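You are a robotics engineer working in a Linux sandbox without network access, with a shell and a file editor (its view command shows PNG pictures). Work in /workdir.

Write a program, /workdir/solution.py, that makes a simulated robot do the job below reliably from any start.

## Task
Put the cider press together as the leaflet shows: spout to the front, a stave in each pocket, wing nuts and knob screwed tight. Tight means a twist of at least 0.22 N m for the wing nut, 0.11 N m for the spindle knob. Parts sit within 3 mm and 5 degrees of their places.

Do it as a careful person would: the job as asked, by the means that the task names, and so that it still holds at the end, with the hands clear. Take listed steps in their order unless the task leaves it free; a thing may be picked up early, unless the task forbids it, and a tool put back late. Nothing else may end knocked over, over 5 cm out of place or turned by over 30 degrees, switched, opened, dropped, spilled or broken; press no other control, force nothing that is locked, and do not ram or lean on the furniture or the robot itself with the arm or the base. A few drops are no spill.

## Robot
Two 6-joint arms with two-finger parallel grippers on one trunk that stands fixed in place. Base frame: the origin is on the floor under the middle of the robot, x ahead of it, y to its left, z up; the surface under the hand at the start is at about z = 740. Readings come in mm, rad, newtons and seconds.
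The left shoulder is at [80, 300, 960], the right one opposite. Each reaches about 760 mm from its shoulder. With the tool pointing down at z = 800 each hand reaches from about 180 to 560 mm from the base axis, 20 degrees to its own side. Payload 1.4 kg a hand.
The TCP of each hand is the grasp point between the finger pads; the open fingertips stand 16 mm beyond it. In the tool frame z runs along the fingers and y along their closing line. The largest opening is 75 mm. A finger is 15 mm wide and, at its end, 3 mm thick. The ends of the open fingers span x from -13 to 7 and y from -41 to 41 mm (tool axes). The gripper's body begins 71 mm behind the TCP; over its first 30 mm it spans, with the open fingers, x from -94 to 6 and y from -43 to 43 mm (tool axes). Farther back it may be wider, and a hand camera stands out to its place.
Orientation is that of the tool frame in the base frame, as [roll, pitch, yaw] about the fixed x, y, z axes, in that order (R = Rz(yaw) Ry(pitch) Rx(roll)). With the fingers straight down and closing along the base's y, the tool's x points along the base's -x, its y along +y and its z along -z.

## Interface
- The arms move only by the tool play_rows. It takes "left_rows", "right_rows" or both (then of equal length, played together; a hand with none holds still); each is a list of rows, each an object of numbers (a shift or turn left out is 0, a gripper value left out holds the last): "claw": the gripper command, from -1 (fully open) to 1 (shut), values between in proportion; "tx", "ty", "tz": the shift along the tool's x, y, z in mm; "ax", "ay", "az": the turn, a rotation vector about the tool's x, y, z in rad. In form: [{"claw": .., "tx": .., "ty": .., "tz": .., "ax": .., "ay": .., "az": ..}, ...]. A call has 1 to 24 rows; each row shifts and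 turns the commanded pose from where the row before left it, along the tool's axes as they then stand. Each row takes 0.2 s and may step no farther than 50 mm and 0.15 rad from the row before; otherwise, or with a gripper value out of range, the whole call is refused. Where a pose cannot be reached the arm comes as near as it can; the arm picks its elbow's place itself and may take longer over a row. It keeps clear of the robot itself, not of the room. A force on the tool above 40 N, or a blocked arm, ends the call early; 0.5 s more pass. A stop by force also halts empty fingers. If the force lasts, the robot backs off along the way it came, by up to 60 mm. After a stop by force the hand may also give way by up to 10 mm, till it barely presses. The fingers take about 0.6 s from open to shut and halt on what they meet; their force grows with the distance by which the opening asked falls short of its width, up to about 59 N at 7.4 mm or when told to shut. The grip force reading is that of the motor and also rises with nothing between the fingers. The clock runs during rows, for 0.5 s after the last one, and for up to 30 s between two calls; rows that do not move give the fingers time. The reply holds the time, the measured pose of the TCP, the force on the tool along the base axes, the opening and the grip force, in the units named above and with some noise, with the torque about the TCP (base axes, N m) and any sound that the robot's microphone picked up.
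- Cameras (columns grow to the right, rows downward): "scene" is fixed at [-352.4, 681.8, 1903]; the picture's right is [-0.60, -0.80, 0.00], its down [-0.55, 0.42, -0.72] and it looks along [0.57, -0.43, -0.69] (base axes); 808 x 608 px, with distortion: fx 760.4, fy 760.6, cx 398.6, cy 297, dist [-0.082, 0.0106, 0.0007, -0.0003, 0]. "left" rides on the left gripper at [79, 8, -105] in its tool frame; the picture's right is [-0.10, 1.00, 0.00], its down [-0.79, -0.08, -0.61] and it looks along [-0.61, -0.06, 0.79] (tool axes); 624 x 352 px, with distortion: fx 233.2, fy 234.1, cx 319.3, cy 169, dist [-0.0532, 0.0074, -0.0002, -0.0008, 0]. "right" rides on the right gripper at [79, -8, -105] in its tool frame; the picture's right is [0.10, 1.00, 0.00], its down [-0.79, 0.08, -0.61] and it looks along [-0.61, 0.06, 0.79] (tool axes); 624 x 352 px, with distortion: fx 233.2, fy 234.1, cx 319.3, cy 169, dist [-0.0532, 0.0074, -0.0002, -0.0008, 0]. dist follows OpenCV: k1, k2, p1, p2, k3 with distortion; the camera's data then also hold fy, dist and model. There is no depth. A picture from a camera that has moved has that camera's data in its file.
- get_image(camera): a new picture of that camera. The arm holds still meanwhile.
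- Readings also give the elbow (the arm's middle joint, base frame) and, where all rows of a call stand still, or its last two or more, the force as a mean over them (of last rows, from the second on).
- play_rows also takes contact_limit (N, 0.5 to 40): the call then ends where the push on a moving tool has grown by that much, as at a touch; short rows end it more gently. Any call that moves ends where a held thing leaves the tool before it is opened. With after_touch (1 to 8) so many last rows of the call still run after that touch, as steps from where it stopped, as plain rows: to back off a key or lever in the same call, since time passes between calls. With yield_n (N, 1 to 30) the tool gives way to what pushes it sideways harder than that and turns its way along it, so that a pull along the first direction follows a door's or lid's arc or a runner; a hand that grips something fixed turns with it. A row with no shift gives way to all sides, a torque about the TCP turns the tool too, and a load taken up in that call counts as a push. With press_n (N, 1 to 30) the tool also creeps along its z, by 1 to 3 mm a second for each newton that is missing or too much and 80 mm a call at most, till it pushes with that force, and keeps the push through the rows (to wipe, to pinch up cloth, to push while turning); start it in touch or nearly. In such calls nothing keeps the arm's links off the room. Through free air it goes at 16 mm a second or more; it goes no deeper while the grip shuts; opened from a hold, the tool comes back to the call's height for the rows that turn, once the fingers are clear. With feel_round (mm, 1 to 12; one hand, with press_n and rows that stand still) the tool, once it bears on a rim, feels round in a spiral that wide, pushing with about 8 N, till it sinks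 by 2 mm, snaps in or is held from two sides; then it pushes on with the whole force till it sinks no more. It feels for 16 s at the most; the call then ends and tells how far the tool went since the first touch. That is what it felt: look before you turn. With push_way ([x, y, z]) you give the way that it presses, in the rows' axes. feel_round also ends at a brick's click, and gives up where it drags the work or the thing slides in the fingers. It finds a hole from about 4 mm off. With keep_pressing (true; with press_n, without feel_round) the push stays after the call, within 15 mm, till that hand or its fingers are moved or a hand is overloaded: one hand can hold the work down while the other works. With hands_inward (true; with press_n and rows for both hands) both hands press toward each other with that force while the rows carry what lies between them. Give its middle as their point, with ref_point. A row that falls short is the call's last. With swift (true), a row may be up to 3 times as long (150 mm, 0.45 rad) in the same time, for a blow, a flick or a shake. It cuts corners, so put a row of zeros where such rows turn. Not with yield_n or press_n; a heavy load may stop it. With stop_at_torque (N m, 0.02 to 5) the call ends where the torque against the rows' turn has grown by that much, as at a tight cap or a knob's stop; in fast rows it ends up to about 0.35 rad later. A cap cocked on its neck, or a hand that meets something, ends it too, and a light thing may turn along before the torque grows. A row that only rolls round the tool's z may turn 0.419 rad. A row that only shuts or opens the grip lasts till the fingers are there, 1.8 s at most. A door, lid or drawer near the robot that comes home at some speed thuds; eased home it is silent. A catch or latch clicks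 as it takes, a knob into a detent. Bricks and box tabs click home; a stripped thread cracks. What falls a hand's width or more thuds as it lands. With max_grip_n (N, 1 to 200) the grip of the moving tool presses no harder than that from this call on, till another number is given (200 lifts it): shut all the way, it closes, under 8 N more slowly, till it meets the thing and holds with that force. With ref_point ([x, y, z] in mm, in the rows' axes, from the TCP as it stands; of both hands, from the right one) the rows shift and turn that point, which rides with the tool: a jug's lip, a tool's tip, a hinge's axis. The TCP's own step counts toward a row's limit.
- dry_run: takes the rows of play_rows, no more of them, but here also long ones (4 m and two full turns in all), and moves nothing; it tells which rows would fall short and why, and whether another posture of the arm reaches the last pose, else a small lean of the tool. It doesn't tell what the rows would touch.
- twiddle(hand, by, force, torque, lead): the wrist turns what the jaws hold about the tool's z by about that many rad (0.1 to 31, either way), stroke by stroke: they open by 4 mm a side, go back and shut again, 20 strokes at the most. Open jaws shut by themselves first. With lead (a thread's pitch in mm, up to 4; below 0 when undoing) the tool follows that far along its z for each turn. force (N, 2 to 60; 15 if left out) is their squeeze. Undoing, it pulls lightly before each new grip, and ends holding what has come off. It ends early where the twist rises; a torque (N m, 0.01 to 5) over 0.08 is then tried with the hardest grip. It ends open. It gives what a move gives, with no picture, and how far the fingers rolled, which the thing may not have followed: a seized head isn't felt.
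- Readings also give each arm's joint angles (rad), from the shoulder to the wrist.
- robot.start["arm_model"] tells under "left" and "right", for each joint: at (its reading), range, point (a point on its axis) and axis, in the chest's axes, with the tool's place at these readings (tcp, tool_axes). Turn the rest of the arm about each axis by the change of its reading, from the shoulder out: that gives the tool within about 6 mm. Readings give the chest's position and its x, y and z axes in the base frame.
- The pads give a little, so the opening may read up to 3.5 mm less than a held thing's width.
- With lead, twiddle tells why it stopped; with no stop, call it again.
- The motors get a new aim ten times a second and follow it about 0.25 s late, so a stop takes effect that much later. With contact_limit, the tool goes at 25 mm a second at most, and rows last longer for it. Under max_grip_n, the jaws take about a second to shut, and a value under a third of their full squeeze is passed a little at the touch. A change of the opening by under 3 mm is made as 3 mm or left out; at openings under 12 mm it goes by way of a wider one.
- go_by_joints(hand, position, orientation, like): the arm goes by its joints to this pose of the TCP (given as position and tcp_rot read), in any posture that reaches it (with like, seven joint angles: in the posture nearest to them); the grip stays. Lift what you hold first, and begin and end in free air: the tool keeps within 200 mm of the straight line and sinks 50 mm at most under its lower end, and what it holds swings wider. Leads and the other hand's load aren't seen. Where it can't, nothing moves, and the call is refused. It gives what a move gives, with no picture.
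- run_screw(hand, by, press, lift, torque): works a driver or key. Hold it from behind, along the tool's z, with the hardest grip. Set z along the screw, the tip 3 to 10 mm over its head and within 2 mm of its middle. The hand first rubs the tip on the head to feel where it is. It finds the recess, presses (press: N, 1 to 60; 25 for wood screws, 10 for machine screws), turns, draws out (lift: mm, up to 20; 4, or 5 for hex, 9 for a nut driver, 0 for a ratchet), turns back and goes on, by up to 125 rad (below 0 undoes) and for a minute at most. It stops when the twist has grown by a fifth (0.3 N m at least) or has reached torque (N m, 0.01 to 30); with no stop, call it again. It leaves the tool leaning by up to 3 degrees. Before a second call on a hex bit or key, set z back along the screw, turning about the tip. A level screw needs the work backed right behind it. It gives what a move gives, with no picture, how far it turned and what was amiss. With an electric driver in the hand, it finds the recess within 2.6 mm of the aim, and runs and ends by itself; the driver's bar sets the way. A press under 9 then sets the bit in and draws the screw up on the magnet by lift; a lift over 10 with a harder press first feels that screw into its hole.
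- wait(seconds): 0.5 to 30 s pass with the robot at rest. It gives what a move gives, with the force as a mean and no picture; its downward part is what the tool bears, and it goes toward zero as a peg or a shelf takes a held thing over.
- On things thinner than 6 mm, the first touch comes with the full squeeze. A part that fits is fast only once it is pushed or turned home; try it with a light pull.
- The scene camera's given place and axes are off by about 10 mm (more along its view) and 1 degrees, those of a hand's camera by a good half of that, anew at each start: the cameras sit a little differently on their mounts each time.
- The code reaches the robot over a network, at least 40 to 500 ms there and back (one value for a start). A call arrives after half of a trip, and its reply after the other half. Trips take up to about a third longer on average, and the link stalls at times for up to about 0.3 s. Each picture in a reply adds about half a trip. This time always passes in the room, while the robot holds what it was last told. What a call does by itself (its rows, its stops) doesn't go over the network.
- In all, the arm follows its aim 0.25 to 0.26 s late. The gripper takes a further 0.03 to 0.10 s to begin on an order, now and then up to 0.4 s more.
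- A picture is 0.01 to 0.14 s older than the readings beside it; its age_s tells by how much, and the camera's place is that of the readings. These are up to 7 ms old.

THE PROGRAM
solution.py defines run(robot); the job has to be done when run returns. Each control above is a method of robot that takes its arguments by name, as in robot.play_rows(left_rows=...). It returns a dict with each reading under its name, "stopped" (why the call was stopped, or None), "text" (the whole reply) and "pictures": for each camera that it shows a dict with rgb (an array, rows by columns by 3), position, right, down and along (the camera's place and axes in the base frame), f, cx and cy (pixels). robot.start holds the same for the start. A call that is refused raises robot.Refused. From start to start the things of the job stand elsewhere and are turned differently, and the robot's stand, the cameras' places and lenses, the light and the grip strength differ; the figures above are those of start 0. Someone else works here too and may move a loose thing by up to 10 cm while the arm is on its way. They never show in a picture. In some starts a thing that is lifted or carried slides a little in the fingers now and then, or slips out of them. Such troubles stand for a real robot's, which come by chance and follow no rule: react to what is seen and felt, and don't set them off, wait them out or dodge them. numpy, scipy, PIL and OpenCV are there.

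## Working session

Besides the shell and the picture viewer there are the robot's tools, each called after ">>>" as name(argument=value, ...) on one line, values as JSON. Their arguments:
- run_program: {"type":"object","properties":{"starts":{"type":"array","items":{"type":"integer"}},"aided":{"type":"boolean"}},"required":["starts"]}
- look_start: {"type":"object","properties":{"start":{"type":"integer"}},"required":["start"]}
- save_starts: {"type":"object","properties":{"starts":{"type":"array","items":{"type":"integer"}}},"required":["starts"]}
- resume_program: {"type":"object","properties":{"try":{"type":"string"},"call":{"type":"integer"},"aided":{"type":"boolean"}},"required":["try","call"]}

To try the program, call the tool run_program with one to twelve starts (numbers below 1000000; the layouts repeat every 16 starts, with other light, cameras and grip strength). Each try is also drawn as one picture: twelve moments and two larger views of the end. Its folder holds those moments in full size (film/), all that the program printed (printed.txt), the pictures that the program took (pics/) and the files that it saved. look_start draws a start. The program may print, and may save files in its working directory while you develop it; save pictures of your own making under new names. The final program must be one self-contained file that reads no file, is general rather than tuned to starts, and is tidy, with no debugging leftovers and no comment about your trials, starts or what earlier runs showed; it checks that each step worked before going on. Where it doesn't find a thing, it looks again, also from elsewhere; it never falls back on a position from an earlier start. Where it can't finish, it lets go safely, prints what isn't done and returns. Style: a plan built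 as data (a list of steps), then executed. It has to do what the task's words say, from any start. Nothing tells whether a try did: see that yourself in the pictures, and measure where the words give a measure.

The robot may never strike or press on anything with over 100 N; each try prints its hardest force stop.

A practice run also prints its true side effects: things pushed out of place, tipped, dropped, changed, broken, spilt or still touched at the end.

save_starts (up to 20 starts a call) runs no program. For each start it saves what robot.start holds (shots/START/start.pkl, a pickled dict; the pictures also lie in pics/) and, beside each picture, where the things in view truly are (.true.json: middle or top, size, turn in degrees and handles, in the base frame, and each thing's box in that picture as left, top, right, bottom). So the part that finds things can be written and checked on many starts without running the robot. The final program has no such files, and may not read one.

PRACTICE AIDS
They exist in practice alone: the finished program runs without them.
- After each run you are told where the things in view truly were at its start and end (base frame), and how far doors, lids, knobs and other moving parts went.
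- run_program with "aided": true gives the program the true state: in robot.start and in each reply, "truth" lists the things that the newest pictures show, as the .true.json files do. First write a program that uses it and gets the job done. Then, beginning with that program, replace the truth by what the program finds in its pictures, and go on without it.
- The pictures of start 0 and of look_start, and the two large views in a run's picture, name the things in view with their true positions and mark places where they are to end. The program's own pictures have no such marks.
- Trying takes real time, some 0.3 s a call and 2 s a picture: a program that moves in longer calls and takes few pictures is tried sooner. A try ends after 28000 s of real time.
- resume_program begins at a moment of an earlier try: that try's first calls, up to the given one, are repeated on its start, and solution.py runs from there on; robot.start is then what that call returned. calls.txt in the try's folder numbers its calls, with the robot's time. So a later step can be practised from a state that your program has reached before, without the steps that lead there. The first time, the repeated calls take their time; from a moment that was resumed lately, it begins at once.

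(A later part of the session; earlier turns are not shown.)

```bash
cd /workdir; cat src/a_geom.py src/c_hand.py src/e_parts.py
```

```text
"""Put the cider press together with two soft arms.

The arms are not where their readings say, so one Kalman filter holds the arms' errors, the cameras'
mounts and the pose of every part, and each picture updates it by fitting the parts' edges.  Grasps and
paths are searched for reach and clearance, and every step is checked before the next one begins.
Lengths are in mm, angles in rad.
"""
import collections
import functools
import itertools
import math

import cv2
import numpy as np
from scipy.sparse.csgraph import dijkstra
from scipy.spatial.transform import Rotation

# ---------------------------------------------------------------- poses

PI = math.pi
DEG = PI / 180
TABLE = 740.0
UP = np.array([0, 0, 1.0])
HANDS = ("left", "right")
SIDE = {"left": 1, "right": -1}
OTHER = {"left": "right", "right": "left"}


def frame(rot, pos):
    out = np.eye(4)
    out[:3, :3], out[:3, 3] = rot, pos
    return out


def shift(x=0.0, y=0.0, z=0.0):
    return frame(np.eye(3), (x, y, z))


def turn(axis, angle):
    """A turn about the x, y or z axis (0, 1, 2); an array of angles gives an array of poses."""
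    out, i, j = np.zeros(np.shape(angle) + (4, 4)), (axis + 1) % 3, (axis + 2) % 3
    out[..., axis, axis] = out[..., 3, 3] = 1
    out[..., i, i] = out[..., j, j] = np.cos(angle)
    out[..., j, i] = np.sin(angle)
    out[..., i, j] = -out[..., j, i]
    return out


def stand(x, y, z, yaw=0.0):
    return shift(x, y, z) @ turn(2, yaw)


def moved(poses, by):
    """Poses shifted along the base's axes."""
    out = np.array(poses)
    out[..., :3, 3] += by
    return out


def inv(pose):
    return frame(pose[:3, :3].T, -pose[:3, :3].T @ pose[:3, 3])


def apply(pose, points):
    """Points carried by a pose, or by each of an array of poses."""
    if pose.ndim > 2:
        return points @ pose[..., :3, :3].swapaxes(-1, -2) + pose[..., None, :3, 3]
    return np.asarray(points, float) @ pose[:3, :3].T + pose[:3, 3]


def step_of(six):
    """The pose that a shift and a rotation vector make."""
    return frame(cv2.Rodrigues(np.array(six[3:], float))[0], six[:3])


def six_of(pose):
    return np.r_[pose[:3, 3], Rotation.from_matrix(pose[:3, :3]).as_rotvec()]


def adjoint(pose):
    (x, y, z), rot, out = pose[:3, 3], pose[:3, :3], np.zeros((6, 6))
    out[:3, :3] = out[3:, 3:] = rot
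    out[:3, 3:] = np.array([[0, -z, y], [z, 0, -x], [-y, x, 0]]) @ rot
    return out


def blend(a, b, part):
    """The pose that part of the way from a to b."""
    return a @ step_of(six_of(inv(a) @ b) * part)


def gap(a, b):
    """Distance and angle between two poses."""
    six = six_of(inv(a) @ b)
    return length(six[:3]), length(six[3:])


def line(a, b, far, angle):
    """Poses after a on the straight way to b, no farther apart than that."""
    count = max(math.ceil(max(np.divide(gap(a, b), (far, angle)))), 1)
    return np.array([blend(a, b, (k + 1) / count) for k in range(count)])


def length(vector):
    return float(np.linalg.norm(vector))


def unit(vectors):
    return vectors / np.maximum(np.linalg.norm(vectors, axis=-1, keepdims=True), 1e-9)


def wrap(angle, period=2 * PI):
    return (angle + period / 2) % period - period / 2


def yaw_of(pose):
    return math.atan2(pose[1, 0] - pose[0, 1], pose[0, 0] + pose[1, 1])


def lean_of(pose):
    return math.acos(min(1.0, max(-1.0, pose[2, 2])))


def degrees(first, last, step):
    return np.arange(first, last + step / 2, step) * DEG


def spread(mm, deg):
    """Covariance of a pose from its standard deviations, each one number or three."""
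    return np.diag(np.r_[np.broadcast_to(mm, 3), np.broadcast_to(deg, 3) * DEG] ** 2)


def tool_pose(point, heading=0.0, tilt=0.0):
    """The tool at a point, its closing line level, its fingers tilted from straight down toward the heading."""
    return stand(*point, heading) @ turn(1, PI - tilt)


# ---------------------------------------------------------------- the arms

JOINT_LOW = np.array([-2.58, -1.536, 0.035, -1.536, -1.536, -2.059])
JOINT_HIGH = np.array([2.58, 2.059, 3.054, 1.536, 1.536, 2.059])
JOINT_AXES = (2, 1, 1, 1, 0, 2)
JOINT_STEPS = (shift(), shift(20), shift(0, 0, 264), shift(-60, 0, 245), shift(0, 0, 74.05), shift())
WRIST_TO_TCP = np.array([44, 0, 166.3])
FOREARM, FOREARM_BEND = math.hypot(60, 245), math.atan2(60, 245)


def shoulder(hand):
    return np.array([60.0, 300.0 * SIDE[hand], 960.0])


def tool_read(reply, hand):
    return frame(Rotation.from_euler("xyz", reply[hand + "_tcp_rot"]).as_matrix(), reply[hand + "_position"])


def links(hand, joints):
    """The frames of the six links and of the tool."""
    pose, out = shift(*shoulder(hand)), []
    for k, (axis, step) in enumerate(zip(JOINT_AXES, JOINT_STEPS)):
        pose = pose @ step @ turn(axis, joints[..., k])
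        out.append(pose)
    return out + [pose @ shift(*WRIST_TO_TCP)]


def joints_for(hand, poses):
    """The joint angles that put the tool at a pose, or at each of many; too far off, the elbow comes out straight."""
    x, y, z = np.moveaxis(poses[..., :3, 3] - poses[..., :3, :3] @ WRIST_TO_TCP - shoulder(hand), -1, 0)
    swing = np.arctan2(y, x)
    rot = turn(2, -swing) @ poses
    pitch = (np.arctan2(rot[..., 0, 2], rot[..., 2, 2]) + 0.5) % (2 * PI) - 0.5
    out, up = np.hypot(x, y) - 20 - 74.05 * np.sin(pitch), z - 74.05 * np.cos(pitch)
    bend = np.arccos(np.clip((out * out + up * up - 264 ** 2 - FOREARM ** 2) / (2 * 264 * FOREARM), -1, 1))
    lift = np.arctan2(out, up) - np.arctan2(FOREARM * np.sin(bend), 264 + FOREARM * np.cos(bend))
    elbow = bend + FOREARM_BEND
    return np.stack([swing, lift, elbow, pitch - lift - elbow, np.arcsin(np.clip(-rot[..., 1, 2], -1, 1)),
                     np.arctan2(rot[..., 1, 0], rot[..., 1, 1])], -1)


def joint_room(joints):
    """How far the joints are from their ends and the elbow from straight."""
    return np.minimum(np.minimum(joints - JOINT_LOW, JOINT_HIGH - joints).min(-1), 0.45 * (joints[..., 2] - 0.3))


def joint_twists(frames):
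    """The twist, in the base frame, that each joint gives the tool (6 by 6)."""
    axes = np.array([f[:3, axis] for f, axis in zip(frames, JOINT_AXES)])
    return np.c_[np.cross([f[:3, 3] for f in frames[:6]], axes), axes].T


def joint_torques(frames, point, force):
    """The torques (N m) that a force at a point of the tool's frame puts on the joints."""
    point = frames[-1][..., :3, :3] @ point + frames[-1][..., :3, 3]
    return np.stack([(np.cross(point - f[..., :3, 3], force) * f[..., :3, axis]).sum(-1)
                     for f, axis in zip(frames, JOINT_AXES)], -1) / 1000
# ---------------------------------------------------------------- the gripper

# Lines that a hand's camera sees on its own open gripper (the right one; the left one is its mirror image).
GRIPPER_LINES = (
    ((5.9, -40.6, 12.8), (6.5, -44.8, -13.3), (5.5, -61.2, -50.0), (3.8, -62.5, -67.6)),
    ((3.9, -37.8, 15.5), (-7.9, -37.3, 12.9), (-44.6, -39.35, -28.5)),
    ((5.8, 40.6, 12.9), (6.2, 44.8, -12.6), (6.3, 62.4, -54.7), (6.15, 62.45, -62.7), (-33.8, 61.9, -63.0)),
    ((3.4, 37.85, 15.8), (-7.6, 37.3, 13.3), (-56.2, 40.4, -40.8)),
    ((6.65, -27.1, -64.7), (6.6, -6.5, -64.65)), ((3.05, -2.15, -65.0), (5.65, -2.75, -74.3)),
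    ((1.2, -63.0, -69.6), (-37.2, -63.1, -69.5)), ((6.15, 62.45, -62.7), (4.0, 44.4, -61.7)),
    ((-1.1, -0.9, -71.0), (-1.0, 17.5, -71.05)), ((6.4, -23.2, -81.15), (6.35, 22.2, -81.1)),
    ((6.35, -23.2, -77.75), (7.2, 22.4, -78.25)))
FULL_OPENING = 75.0
FINGERTIP = 16.0


def gripper_wire(hand):
    wires = [np.array(wire) * (1, -SIDE[hand], 1) for wire in GRIPPER_LINES]
    return Shape([], [pair for wire in wires for pair in zip(wire, wire[1:])])


def camera_mount(hand):
    """Where a hand's camera is meant to sit in the tool's frame."""
    along = unit(np.array([-0.609, -0.0605 * SIDE[hand], 0.791]))
    right = unit(np.cross(along, (0, 0, 1.0)))
    return frame(np.c_[right, np.cross(along, right), along], (79, 7.8 * SIDE[hand], -105))


def slab(sections, stuff):
    """A solid through level rectangles, each given as z, (x from, to), (y from, to)."""
    points = np.array([(xs[i], ys[j], z) for z, xs, ys in sections for i, j in ((0, 0), (1, 0), (1, 1), (0, 1))], float)
    last = 4 * len(sections) - 4
    faces = [[3, 2, 1, 0], [last, last + 1, last + 2, last + 3]]
    for k, i in itertools.product(range(0, last, 4), range(4)):
        a, b = k + i, k + (i + 1) % 4
        faces += [[a, b, b + 4], [a, b + 4, a + 4]]
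    return points, faces, stuff


# A finger from root to tip: z, how far back it reaches in x, and its thickness.  Its front is at x = 6.3.
FINGER = ((-70, -93, 25.5), (-53, -93, 25), (-44, -62, 21), (-13, -31, 7.5), (13, -8, 3), (16, -4, 2.5))


@functools.lru_cache(None)
def gripper_shape(opening, grow=0.0):
    """The fingers, the body and the camera, grown all round by a margin."""
    pieces = [block((-94, 7 + grow), (-44 - grow, 44 + grow), (-101, -62 + grow), "black")]
    for sign in (-1, 1):
        pieces.append(slab([(z + grow * (z > 0), (back - grow, 6.3 + grow),
                             sorted((sign * (opening / 2 - grow), sign * (opening / 2 + thick + grow))))
                            for z, back, thick in FINGER], "black"))
    solids = [box((-94, 7), (-44, 44), (-101, -62))]
    solids += [box((back, 6.3), (-opening / 2 - thick, opening / 2 + thick), (z, below[0]))
               for (z, back, thick), below in zip(FINGER, FINGER[1:])]
    return Shape(pieces, solids=solids)


def boxes(stuff, *ranges):
    return Shape([block(*r, stuff) for r in ranges], solids=[box(*r) for r in ranges])


GRIPPER_BODY = boxes("black", ((-94, 7), (-44, 44), (-101, -62)))
# The upper arm, the forearm, the wrist and the hand's stem with its camera, by the link that carries each.
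LIMBS = {1: boxes("black", ((-36, 36), (-42, 42), (-36, 300))),
         2: boxes("black", ((-92, 36), (-38, 38), (-36, 70)), ((-88, -30), (-30, 30), (70, 275))),
         3: boxes("black", ((-80, 36), (-36, 36), (-32, 106))),
         5: boxes("black", ((-32, 32), (-32, 32), (20, 66)), ((32, 108), (-14, 14), (44, 66)),
                  ((106, 142), (-24, 24), (40, 76)))}
# The robot's own slab and mast.
TRUNK = boxes("black", ((-100, 155), (-440, 440), (840, 896)), ((-85, 15), (-45, 45), (896, 1500)))


@functools.lru_cache(None)
def finger_points(opening):
    """Points on the outlines and faces of both fingers, dense toward the tips."""
    zs, backs, thicks = np.transpose(FINGER)
    points = []
    for z in (16, 14.5, 13, 10, 7, 3, -2, -7, -13, -20, -28, -36, -44, -53, -62, -70):
        back, thick = np.interp(z, zs, backs), np.interp(z, zs, thicks)
        front = np.interp(z, (13, 16), (6.3, 4))
        for x in np.linspace(back, front, math.ceil((front - back) / (4 if z > 0 else 10)) + 1):
            points += [(x, sign * (opening / 2 + y), z) for sign in (-1, 1) for y in (0, thick)]
    return np.array(points)
# ---------------------------------------------------------------- the parts

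POST_Y, POST_TOP, BASE_TOP, SPINDLE_TOP = 102.0, 215.7, 24.8, 102.4
POCKET_ANGLES = degrees(0, 320, 40)


def base_shape():
    pieces, marks, solids = [block((-79.4, 79.4), (-127.2, 127.2), (0, 24.4), "oak")], [], []
    for side in (-1, 1):
        pieces.append(lathe([(7.9, 24.4), (7.9, 173.7), (5.9, 175.7), (4.8, 175.7), (4.8, POST_TOP)], "steel",
                            shift(0, side * POST_Y), 20))
        marks += [mark for x in (-64.1, 64.1) for mark in circle(4.5, shift(x, side * 111.5, 24.4), 10)]
        solids += [ring(0, 8, 24, 176, side * POST_Y), ring(0, 5, 176, 216, side * POST_Y)]
    return Shape(pieces, marks, solids + [box((-80, 80), (-128, 128), (0, BASE_TOP))])


def pan_shape():
    """The spout points toward -x."""
    pieces = [tube(76.95, 79.95, 0, 23.3, "red", n=54, notch=8 / 77), prism(polygon(24, 77.5), 0.5, 3.2, "red"),
              prism(polygon(9, 50.3), 3.2, 21, "red"), block((-103.8, -77), (-11, 11), (0, 3.2), "red")]
    near, far = apply(turn(2, -20 * DEG), [(50.3, 16.45, 0), (61.3, 16.45, 0)])[:, :2]
    for angle in POCKET_ANGLES:
        pieces.append(block((61.5, 64.75), (-10.85, 10.85), (3.2, 21), "red", turn(2, angle)))
        pieces.append(prism([near, far, far * (1, -1), near * (1, -1)], 3.2, 21, "red", turn(2, angle + 20 * DEG)))
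    pieces += [block((-16.9, 16.9), (77, 117.9), (11.7, 21), "red", turn(2, angle)) for angle in (0, PI)]
    pieces += [block((-103.8, -78), ys, (0, 14.8), "red") for ys in ((8, 11), (-11, -8))]
    marks = circle(9, shift(0, POST_Y, 21)) + circle(9, shift(0, -POST_Y, 21))
    return Shape(pieces, marks, [ring(77, 80, 0, 24), ring(0, 80, 0, 4), ring(0, 65, 0, 21),
                                 box((-17, 17), (80, 118), (12, 21)), box((-17, 17), (-118, -80), (12, 21)),
                                 box((-104, -80), (-11, 11), (0, 15))])


def yoke_shape():
    pieces = [block((-16.8, 16.8), (-122, 122), (18.1, 43.6), "oak"), prism(polygon(6, 13.4), 43.6, 52, "brass"),
              lathe([(7.2, 0), (7.2, 76.5), (11, 76.5), (11, 78.5), (3.7, 78.5), (3.7, SPINDLE_TOP)], "steel", n=16),
              block((-4.8, 4.8), (-4.8, 4.8), (78.5, 93.2), "steel")]
    marks = [mark for y in (-POST_Y, POST_Y) for z in (18.1, 43.6) for mark in circle(5.5, shift(0, y, z), 14)]
    return Shape(pieces, marks, [box((-17, 17), (-122, 122), (18, 44)), ring(0, 13.4, 44, 52), ring(0, 7.2, 0, 77),
                                 ring(0, 11, 76.5, 79), ring(0, 5, 79, SPINDLE_TOP)])


def wheel_shape():
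    pieces = [lathe([(48 + 5.75 * math.cos(a), 5.5 + 5.75 * math.sin(a)) for a in degrees(0, 330, 30)], "green",
                    n=40, hollow=True), tube(5.5 * 2 ** 0.5, 11.85 * 2 ** 0.5, 0, 13, "green", turn(2, PI / 4), 4)]
    pieces += [block((11.85, 48), (-3.5, 3.5), (2.2, 8.5), "green", turn(2, a)) for a in degrees(0, 270, 90)]
    return Shape(pieces, (), [ring(42.5, 53.5, 0, 11), box((-12, 12), (-12, 12), (0, 13)),
                              box((-45, 45), (-3.5, 3.5), (2, 8.5)), box((-3.5, 3.5), (-45, 45), (2, 8.5))])


def nut_shape():
    wing = [(7.5, 0), (22.6, 12.8), (22, 21), (15, 21.8), (7.5, 9.4)]
    pieces = [prism(wing, -1.8, 1.8, "brass", turn(2, angle) @ turn(0, PI / 2)) for angle in (0, PI)]
    return Shape(pieces + [tube(5.25, 9.4, 0, 10, "brass", n=20)], (),
                 [ring(0, 9.4, 0, 10), box((9, 22.6), (-1.8, 1.8), (4, 22)), box((-22.6, -9), (-1.8, 1.8), (4, 22))])


def leaflet_shape():
    board = block((0, 3), (-205, 205), (0, 296), "paper", turn(1, 30 * DEG))
    steps = [box((0.577 * z, 185), (-207, 207), (z, z + 32)) for z in range(0, 256, 32)]
    return Shape([board, block((3, 185), (-205, 205), (0, 2), "paper")], (), steps)


SHAPES = {
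    "base": base_shape(), "pan": pan_shape(), "yoke": yoke_shape(), "wheel": wheel_shape(), "nut": nut_shape(),
    "stave": Shape([block((-4.6, 4.6), (-15.6, 15.6), (0, 99.8), "oak")], (), [box((-5, 5), (-16, 16), (0, 100))]),
    "hoop": Shape([lathe([(64, 0), (67, 0), (67, 20.4), (53.3, 20.4), (53.3, 17.4), (64, 17.4)], "steel", n=54,
                         hollow=True)], (), [ring(64, 67, 0, 20.4), ring(53.3, 67, 17.4, 20.4)]),
    "plate": Shape([lathe([(47, 0), (47, 15.4), (14.8, 15.4), (14.8, 99.3)], "oak", n=36)],
                   circle(10.7, shift(0, 0, 99.3)), [ring(0, 47, 0, 16), ring(0, 15, 0, 100)]),
    "washer": Shape([tube(5.5, 12.5, 0, 1.9, "steel", n=24)], (), [ring(0, 12.5, 0, 2)]),
    "knob": Shape([lathe([(13, 0)] + [(13 * math.cos(a), 13 + 9.5 * math.sin(a)) for a in degrees(0, 84, 14)],
                         "black", n=20)], (), [ring(0, 13, 0, 22.5)]),
    "rack": boxes("pine", ((-59.7, 59.7), (-84.8, 84.8), (0, 25.5))),
    "rest": boxes("pine", ((-17.8, 17.8), (-50, 50), (0, 5.4)), ((-15.9, 15.9), (22.2, 29.8), (5.4, 13.6)),
                  ((-15.9, 15.9), (-29.8, -22.2), (5.4, 13.6))),
    "cradle": boxes("pine", ((-23.8, 23.8), (-50.3, 50.3), (0, 5.4)), ((-23.8, 23.8), (50.3, 69.9), (0, 27.3)),
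                    ((-23.8, 23.8), (-69.9, -50.3), (0, 27.3))),
    "leaflet": leaflet_shape()}

WEIGHTS = dict(pan=5.3, stave=0.22, hoop=2.8, plate=1.2, yoke=2.8, washer=0.06, nut=0.35, wheel=3.0, knob=0.15)
STAVES = tuple(f"stave {k + 1}" for k in range(9))
WASHERS, NUTS = ("washer 1", "washer 2"), ("nut 1", "nut 2")
# What the rack and the washers' rest hold, and where.
CONTENTS = {
    "rack": dict(zip(STAVES, [stand(-33, y, 6, PI / 2) for y in range(-68, 69, 34)]
                     + [stand(33, y, 6, PI / 2) for y in range(-51, 52, 34)])),
    "rest": dict(zip(WASHERS, (shift(0, -26, 14), shift(0, 26, 14))))}


def kind_of(name):
    return name.split()[0]


def shape_of(name):
    return SHAPES[kind_of(name)]
```

```bash
cd /workdir; cat src/b_mesh.py src/d_vision.py
```

```text
# ---------------------------------------------------------------- meshes


def prism(outline, low, high, stuff, pose=None):
    """A convex outline, counter-clockwise, drawn up from low to high."""
    n = len(outline)
    points = np.array([(x, y, z) for z in (low, high) for x, y in outline], float)
    faces = [list(range(n))[::-1], list(range(n, 2 * n))]
    faces += [[i, (i + 1) % n, n + (i + 1) % n, n + i] for i in range(n)]
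    return (points if pose is None else apply(pose, points)), faces, stuff


def block(xs, ys, zs, stuff, pose=None):
    return prism([(xs[0], ys[0]), (xs[1], ys[0]), (xs[1], ys[1]), (xs[0], ys[1])], *zs, stuff, pose)


def lathe(profile, stuff, pose=None, n=32, hollow=False, notch=0.0):
    """A profile of (radius, z), from the foot up the outside, spun about z.

    A hollow one's profile is a closed loop; a notch leaves twice that angle open toward -x.
    """
    angles = np.linspace(-PI + notch, PI - notch, n, endpoint=notch > 0)
    points = np.array([(r * math.cos(a), r * math.sin(a), z) for r, z in profile for a in angles])
    m = len(profile)
    faces = [[k * n + i, k * n + (i + 1) % n, (k + 1) % m * n + (i + 1) % n, (k + 1) % m * n + i]
             for k in range(m if hollow else m - 1) for i in range(n - 1 if notch else n)]
    if not hollow:
        faces += [list(range(n))[::-1], list(range((m - 1) * n, m * n))]
    if notch:
        faces += [[k * n for k in range(m)], [k * n + n - 1 for k in range(m)][::-1]]
    return (points if pose is None else apply(pose, points)), faces, stuff


def tube(inner, outer, low, high, stuff, pose=None, n=32, notch=0.0):
    return lathe([(inner, low), (outer, low), (outer, high), (inner, high)], stuff, pose, n, True, notch)


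def polygon(sides, apothem, yaw=0.0):
    radius = apothem / math.cos(PI / sides)
    return [(radius * math.cos(a), radius * math.sin(a)) for a in yaw + (np.arange(sides) + 0.5) * 2 * PI / sides]


def circle(radius, pose, n=20):
    """The rim of a hole, as pairs of points."""
    rim = apply(pose, [(x, y, 0) for x, y in polygon(n, radius * (1 + math.cos(PI / n)) / 2)])
    return list(zip(rim, np.roll(rim, -1, 0)))


def box(xs, ys, zs):
    """A solid for clearances: its middle, its half sizes and no radius."""
    return np.r_[np.mean([xs, ys, zs], 1), np.ptp([xs, ys, zs], axis=1) / 2, -1]


def ring(inner, outer, low, high, y=0.0):
    """An upright ring as a solid: its middle, its half sizes and its mean radius.  Inner 0 makes it a rod."""
    radius = (inner + outer) / 2 if inner else 0.0
    return np.array([0, y, (low + high) / 2, outer - radius, np.inf, (high - low) / 2, radius])


class Shape:
    """A mesh with its edges, marks drawn on it, and the boxes and rings that stand for it in clearances."""

    def __init__(self, pieces, marks=(), solids=()):
        self.pieces, self.marks, self.solids = pieces, marks, np.reshape(solids, (-1, 7))
        points, triangles, normals, sides, self.faces, self.stuffs, facing = [], [], [], {}, [], [], []
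        for own, faces, stuff in pieces:
            first = len(points)
            points += list(own)
            for face in faces:
                corners = own[face]
                normal = unit(np.cross(corners, np.roll(corners, -1, 0)).sum(0))
                face = [first + i for i in face]
                for a, b in zip(face, face[1:] + face[:1]):
                    sides.setdefault((min(a, b), max(a, b)), []).append(normal)
                for b, c in zip(face[1:], face[2:]):
                    triangles.append((face[0], b, c))
                    normals.append(normal)
                self.faces.append(np.array(face))
                self.stuffs.append(stuff)
                facing.append(np.r_[corners.mean(0), normal])
        for a, b in marks:
            sides[len(points), len(points) + 1] = [np.zeros(3)] * 2
            points += [a, b]
        self.points = np.array(points, float)
        self.triangles, self.normals = self.points[np.array(triangles, int).reshape(-1, 3)], np.reshape(normals, (-1, 3))
        self.face_middles, self.face_normals = np.split(np.reshape(facing, (-1, 6)), 2, 1)
        self.edges = np.array(list(sides))
        self.edge_normals = np.array([pair[:2] for pair in sides.values()])
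        self.creased = (self.edge_normals[:, 0] * self.edge_normals[:, 1]).sum(1) < 0.8
        self.middle = (self.points.min(0) + self.points.max(0)) / 2
        self.radius = np.linalg.norm(self.points - self.middle, axis=1).max()

    @functools.lru_cache(None)
    def cloud(self, spacing=7):
        """Points all over the surface."""
        found = []
        for corners in self.triangles:
            n = math.ceil(np.linalg.norm(corners - np.roll(corners, 1, 0), axis=1).max() / spacing * 2)
            found.append(np.array([(i, j, n - i - j) for i in range(n + 1) for j in range(n + 1 - i)]) @ corners / n)
        found = np.vstack(found)
        found = found[np.argsort(-np.linalg.norm(found - self.middle, axis=1))]
        return found[np.unique(np.floor(found / spacing), axis=0, return_index=True)[1]]

    def distances(self, points):
        """How far points in the shape's frame are from its solids; negative inside."""
        local = points[:, None] - self.solids[:, :3]
        round_ = self.solids[:, 6] >= 0
        local[:, round_, 0] = np.hypot(local[:, round_, 0], local[:, round_, 1]) - self.solids[round_, 6]
        beyond = np.abs(local) - self.solids[:, 3:6]
        return (np.linalg.norm(np.maximum(beyond, 0), axis=2) + np.minimum(beyond.max(2), 0)).min(1)

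    def outline(self, eye):
        """Which edges could show from a point, and the outward direction of those on the silhouette."""
        sight = eye - self.points[self.edges[:, 0]]
        facing = (self.edge_normals * sight[:, None]).sum(2) >= 0
        rim = facing[:, 0] != facing[:, 1]
        shown = np.flatnonzero(rim | (self.creased & facing[:, 0]))
        return shown, self.edge_normals[shown].sum(1) * rim[shown, None]

    def hides(self, eye, points, slack=0.6):
        """Which points lie behind the shape's surface, seen from a point."""
        rays, out = points - eye, np.zeros(len(points), bool)
        far, way = np.linalg.norm(rays, axis=1), self.middle - eye
        rays = rays / far[:, None]
        along = np.clip(rays @ way, 0, far)
        near = np.flatnonzero(np.linalg.norm(rays * along[:, None] - way, axis=1) < self.radius)
        if len(near) and len(self.triangles):
            corners = self.triangles - eye
            depth = (corners[:, 0] * self.normals).sum(1)
            front = depth < 0
            corners, rays = corners[front], rays[near].astype(np.float32)
            inside = np.ones((len(near), len(corners)), bool)
            for k in range(3):
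                inside &= rays @ unit(np.cross(corners[:, k], corners[:, k - 1])).T.astype(np.float32) >= -1e-7
            ray, face = np.nonzero(inside)
            behind = far[near][ray] * (rays[ray] * self.normals[front][face]).sum(1) - depth[front][face]
            out[near[ray[behind < -slack]]] = True
        return out
# ---------------------------------------------------------------- pictures and edge fitting


class Picture:
    """A picture with its lens and its colour gradients."""

    def __init__(self, data):
        self.rgb = np.asarray(data["rgb"], np.float32)
        self.focal = np.array([data["f"], data.get("fy", data["f"])])
        self.centre = np.array([data["cx"], data["cy"]])
        self.dist = np.array(data.get("dist", np.zeros(5)), float)
        self.size = np.array(self.rgb.shape[1::-1])
        smooth = cv2.GaussianBlur(self.rgb, (0, 0), 0.6)
        self.slopes = [cv2.Scharr(smooth, cv2.CV_32F, 1 - k, k) / 32 for k in (0, 1)]
        self.edge_maps = {}

    def edges(self, level):
        """How strong an edge of each of eight directions runs near each pixel; each level is twice as blurred."""
        if level not in self.edge_maps:
            if level:
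                maps = [cv2.GaussianBlur(m, (0, 0), 0.6 * 2 ** level) for m in self.edges(level - 1)]
            else:
                (gx, gy), total = self.slopes, np.ones((1, 3))
                xx, xy, yy = (cv2.transform(product, total) for product in (gx * gx, gx * gy, gy * gy))
                size, slant = np.minimum(np.sqrt(xx + yy), 12), np.arctan2(2 * xy, xx - yy)
                maps = [size * (np.maximum(np.cos(slant - k * PI / 4), 0) ** 2 - 0.1) for k in range(8)]
            self.edge_maps[level] = np.array(maps)
        return self.edge_maps[level]

    def project(self, points):
        """Pixels of points in the camera's frame; those behind it land far outside."""
        flat = np.clip(points[..., :2] / np.maximum(points[..., 2:], 1e-3), -2.2, 2.2)
        x, y = flat[..., 0], flat[..., 1]
        k1, k2, p1, p2, k3 = self.dist
        r2 = x * x + y * y
        gain = 1 + r2 * (k1 + r2 * (k2 + r2 * k3))
        return np.stack([x * gain + 2 * p1 * x * y + p2 * (r2 + 2 * x * x),
                         y * gain + 2 * p2 * x * y + p1 * (r2 + 2 * y * y)], -1) * self.focal + self.centre

    def rays(self, pixels):
        lens = np.array([[self.focal[0], 0, self.centre[0]], [0, self.focal[1], self.centre[1]], [0, 0, 1]])
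        flat = cv2.undistortPoints(np.array(pixels, float).reshape(-1, 1, 2), lens, self.dist)[:, 0]
        return np.c_[flat, np.ones(len(flat))]

    def shows(self, pixels, border=3):
        return ((pixels >= border) & (pixels <= self.size - 1 - border)).all(-1)


def sample(image, pixels):
    """An image's values at pixels of any array shape; zero outside."""
    flat = pixels.reshape(-1, 2).astype(np.float32)
    grid = np.resize(flat, (len(flat) // 1024 + 1, 1024, 2))
    values = cv2.remap(image, grid, None, cv2.INTER_LINEAR)
    return values.reshape(-1, *image.shape[2:])[:len(flat)].reshape(pixels.shape[:-1] + image.shape[2:])


class Contour:
    """Points along the edges of a shape that a camera would see; pose is the shape's, in the camera's frame."""

    def __init__(self, picture, shape, pose, others=(), spacing=3.0):
        eye = inv(pose)[:3, 3]
        shown, outward = shape.outline(eye)
        ends = shape.points[shape.edges[shown]]
        seen = apply(pose, ends)
        size = np.linalg.norm(np.diff(picture.project(seen), axis=1)[:, 0], axis=1) / spacing
        count = np.clip(np.ceil(size), 1, 150).astype(int)
        edge = np.repeat(np.arange(len(shown)), count)
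        part = (np.arange(len(edge)) - np.repeat(np.cumsum(count) - count, count) + 0.5) / count[edge]
        points = ends[edge, 0] + part[:, None] * (ends[edge, 1] - ends[edge, 0])
        weight = np.minimum(size / count, 1)[edge]
        self.whole = weight.sum()
        seen = apply(pose, points)
        keep = np.flatnonzero(picture.shows(picture.project(seen)) & (seen[:, 2] > 20))
        keep = keep[~shape.hides(eye, points[keep])]
        self.unhidden = weight[keep].sum()
        for other, other_pose in others:
            back = inv(other_pose)
            keep = keep[~other.hides(back[:3, 3], apply(back, seen[keep]))]
        self.picture, self.edge, self.part = picture, shown[edge[keep]], part[keep]
        self.points, self.weight = points[keep], weight[keep]
        pixels = self.pixels(pose)
        along = unit(self.pixels(pose, 0.1 * unit(ends[:, 1] - ends[:, 0])[edge[keep]]) - pixels)
        self.normal = along[:, ::-1] * (1, -1)
        outward = outward[edge[keep]]
        self.rim = outward.any(1)
        self.normal[((self.pixels(pose, 0.1 * outward) - pixels) * self.normal).sum(1) < 0] *= -1

    def pixels(self, pose, offset=0.0):
        return self.picture.project(apply(pose, self.points + offset))

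    def across(self, pose):
        """Where each point falls, measured across its edge."""
        return (self.pixels(pose) * self.normal).sum(1)

    def motion(self, pose):
        """How each point's pixel moves with the shape's pose (n by 2 by 6)."""
        here = self.pixels(pose)
        by_shift = np.stack([self.pixels(pose, 0.01 * e) - here for e in np.eye(3)], 2) / 0.01
        return np.concatenate([by_shift, np.cross(self.points[:, None], by_shift)], 2)

    def slopes(self, pose):
        """The part of that motion which goes across each edge (n by 6)."""
        return (self.motion(pose) * self.normal[..., None]).sum(1)

    def strengths(self, pose, offsets):
        """How strong an edge of the right direction the picture has at each offset across each point."""
        spots = self.pixels(pose)[:, None] + offsets[:, None] * self.normal[:, None]
        along = self.normal[:, None, ::-1] * (1, -1)
        gx, gy = (sum(sample(s, spots + k * along) for k in (-1, 0, 1)) / 3 for s in self.picture.slopes)
        nx, ny = self.normal[:, 0, None, None], self.normal[:, 1, None, None]
        return np.linalg.norm(gx * nx + gy * ny, axis=2) - 0.5 * np.linalg.norm(gy * nx - gx * ny, axis=2)

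    def candidates(self, pose, reach, most=4):
        """The clearest edges of the picture within reach of each point: their places across and their worth."""
        offsets = np.arange(-math.ceil(reach) - 0.5, math.ceil(reach) + 0.6, 0.5)
        strength = self.strengths(pose, offsets)
        before, here, after = strength[:, :-2], strength[:, 1:-1], strength[:, 2:]
        peaks = np.where((here >= before) & (here > after) & (here > 2.0), here, 0)
        rows, best = np.arange(len(peaks))[:, None], np.argsort(-peaks, 1)[:, :most]
        fine = 0.25 * (after - before) / np.maximum(2 * here - before - after, 1e-6)
        peaks = peaks[rows, best]
        worth = np.sqrt(peaks / np.maximum(peaks[:, :1], 1e-6)) * np.minimum(peaks / 7, 1)
        return self.across(pose)[:, None] + offsets[1:-1][best] + np.clip(fine[rows, best], -0.3, 0.3), worth


class Fit:
    """A shape's pose fitted to one picture's edges, starting from a belief (pose and covariance)."""

    def __init__(self, picture, shape, prior, cov, others=(), start=None, reach=None):
        self.pose, self.prior = prior if start is None else start, prior
        self.info, self.support, self.seen, self.score = np.zeros((6, 6)), 0.0, 0.0, 0.0
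        stiffness = np.linalg.inv(cov + spread(0.02, 0.01))
        for last in (False, True):
            self.contour = contour = Contour(picture, shape, self.pose, others)
            self.seen = contour.weight.sum()
            if self.seen < 6:
                self.score = 0.0
                return
            slopes = contour.slopes(self.pose)
            doubt = np.sqrt(((slopes @ cov) * slopes).sum(1).mean())
            wide = 1.0 if last else min(max(doubt, 0.8), reach or 4.0)
            places, worth = contour.candidates(self.pose, 2.5 * wide + 1)
            weight = contour.weight / (0.35 ** 2 * (1 + self.seen / 60))
            slopes, fatter = np.c_[slopes, -1.0 * contour.rim], 0.0
            for width in np.geomspace(wide, 0.6, 5 if last else 8):
                miss = places + fatter * contour.rim[:, None] - contour.across(self.pose)[:, None]
                like = worth * np.exp(-0.5 * (miss / width) ** 2)
                share = like / (like.sum(1, keepdims=True) + 0.15) * weight[:, None]
                info = slopes.T @ (slopes * share.sum(1)[:, None])
                pull = slopes.T @ (share * miss).sum(1)
                info[6, 6] += 1 / 0.2 ** 2
                pull[6] -= fatter / 0.2 ** 2
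                total = info.copy()
                total[:6, :6] += stiffness
                pull[:6] -= stiffness @ six_of(inv(prior) @ self.pose)
                change = np.linalg.solve(total, pull)
                self.pose, fatter = self.pose @ step_of(change[:6]), fatter + change[6]
        self.info = info[:6, :6] - np.outer(info[:6, 6], info[:6, 6]) / info[6, 6]
        self.offset = six_of(inv(prior) @ self.pose)
        self.surprise = self.offset @ stiffness @ self.offset
        self.hits = (worth * np.exp(-0.5 * (miss / 0.8) ** 2)).max(1)
        self.support = self.hits @ contour.weight / self.seen
        self.score = (self.hits - 0.25) @ contour.weight / math.sqrt(1 + self.seen / 60) - 0.25 * self.surprise


def best_fit(picture, shape, prior, cov, others=(), tries=2400, keep=4):
    """The best fit; where the belief is loose, starts are drawn from it and narrowed down from coarse to fine."""
    best = Fit(picture, shape, prior, cov, others)
    contour = Contour(picture, shape, prior, others, 5.0)
    if len(contour.points) < 4:
        return best
    values, vectors = np.linalg.eigh(cov)
    root, random = vectors * np.sqrt(np.maximum(values, 0)), np.random.default_rng(0)
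    some = random.permutation(len(contour.points))[:220]
    motion, pixels, weight = contour.motion(prior)[some] @ root, contour.pixels(prior)[some], contour.weight[some]
    direction = np.rint(np.arctan2(*contour.normal[some].T[::-1]) * 8 / PI).astype(int) % 8
    values, vectors = np.linalg.eigh(np.einsum("nia,nib->ab", motion, motion) / (2 * len(some)))
    doubts = np.sqrt(np.maximum(values, 1e-6))
    if doubts[-1] < 1.0:
        return best
    draws, width = np.zeros((1, 6)), 1.3 * doubts[-1]
    while width > 0.5:
        fresh = random.normal(size=(tries, 6)) * np.minimum(width / doubts, 1.3 if len(draws) == 1 else 0.5)
        draws = np.r_[draws, draws[np.arange(tries) % len(draws)] + fresh]
        spots = np.rint(pixels + np.tensordot(draws @ vectors.T, motion, (1, 2))).astype(int)
        columns, rows = np.clip(spots, 0, picture.size - 1).T
        level = int(np.clip(math.log2(width / 1.4), 0, 3))
        rating = weight @ (picture.edges(level)[direction[:, None], rows, columns] * picture.shows(spots).T)
        rating = rating / max(rating.max(), 1e-6) - 0.004 * (draws ** 2).sum(1)
        chosen = []
        for _ in range(min(int(6 * width) + keep, 60)):
            chosen.append(rating.argmax())
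            rating[np.linalg.norm((draws - draws[chosen[-1]]) * doubts, axis=1) < max(width / 3, 1.2)] = -np.inf
        draws, width = draws[chosen], width / 2
    for draw in draws[:keep]:
        fit = Fit(picture, shape, prior, cov, others, prior @ step_of(root @ vectors @ draw), 1.5)
        best = fit if fit.score > best.score else best
    return best
```

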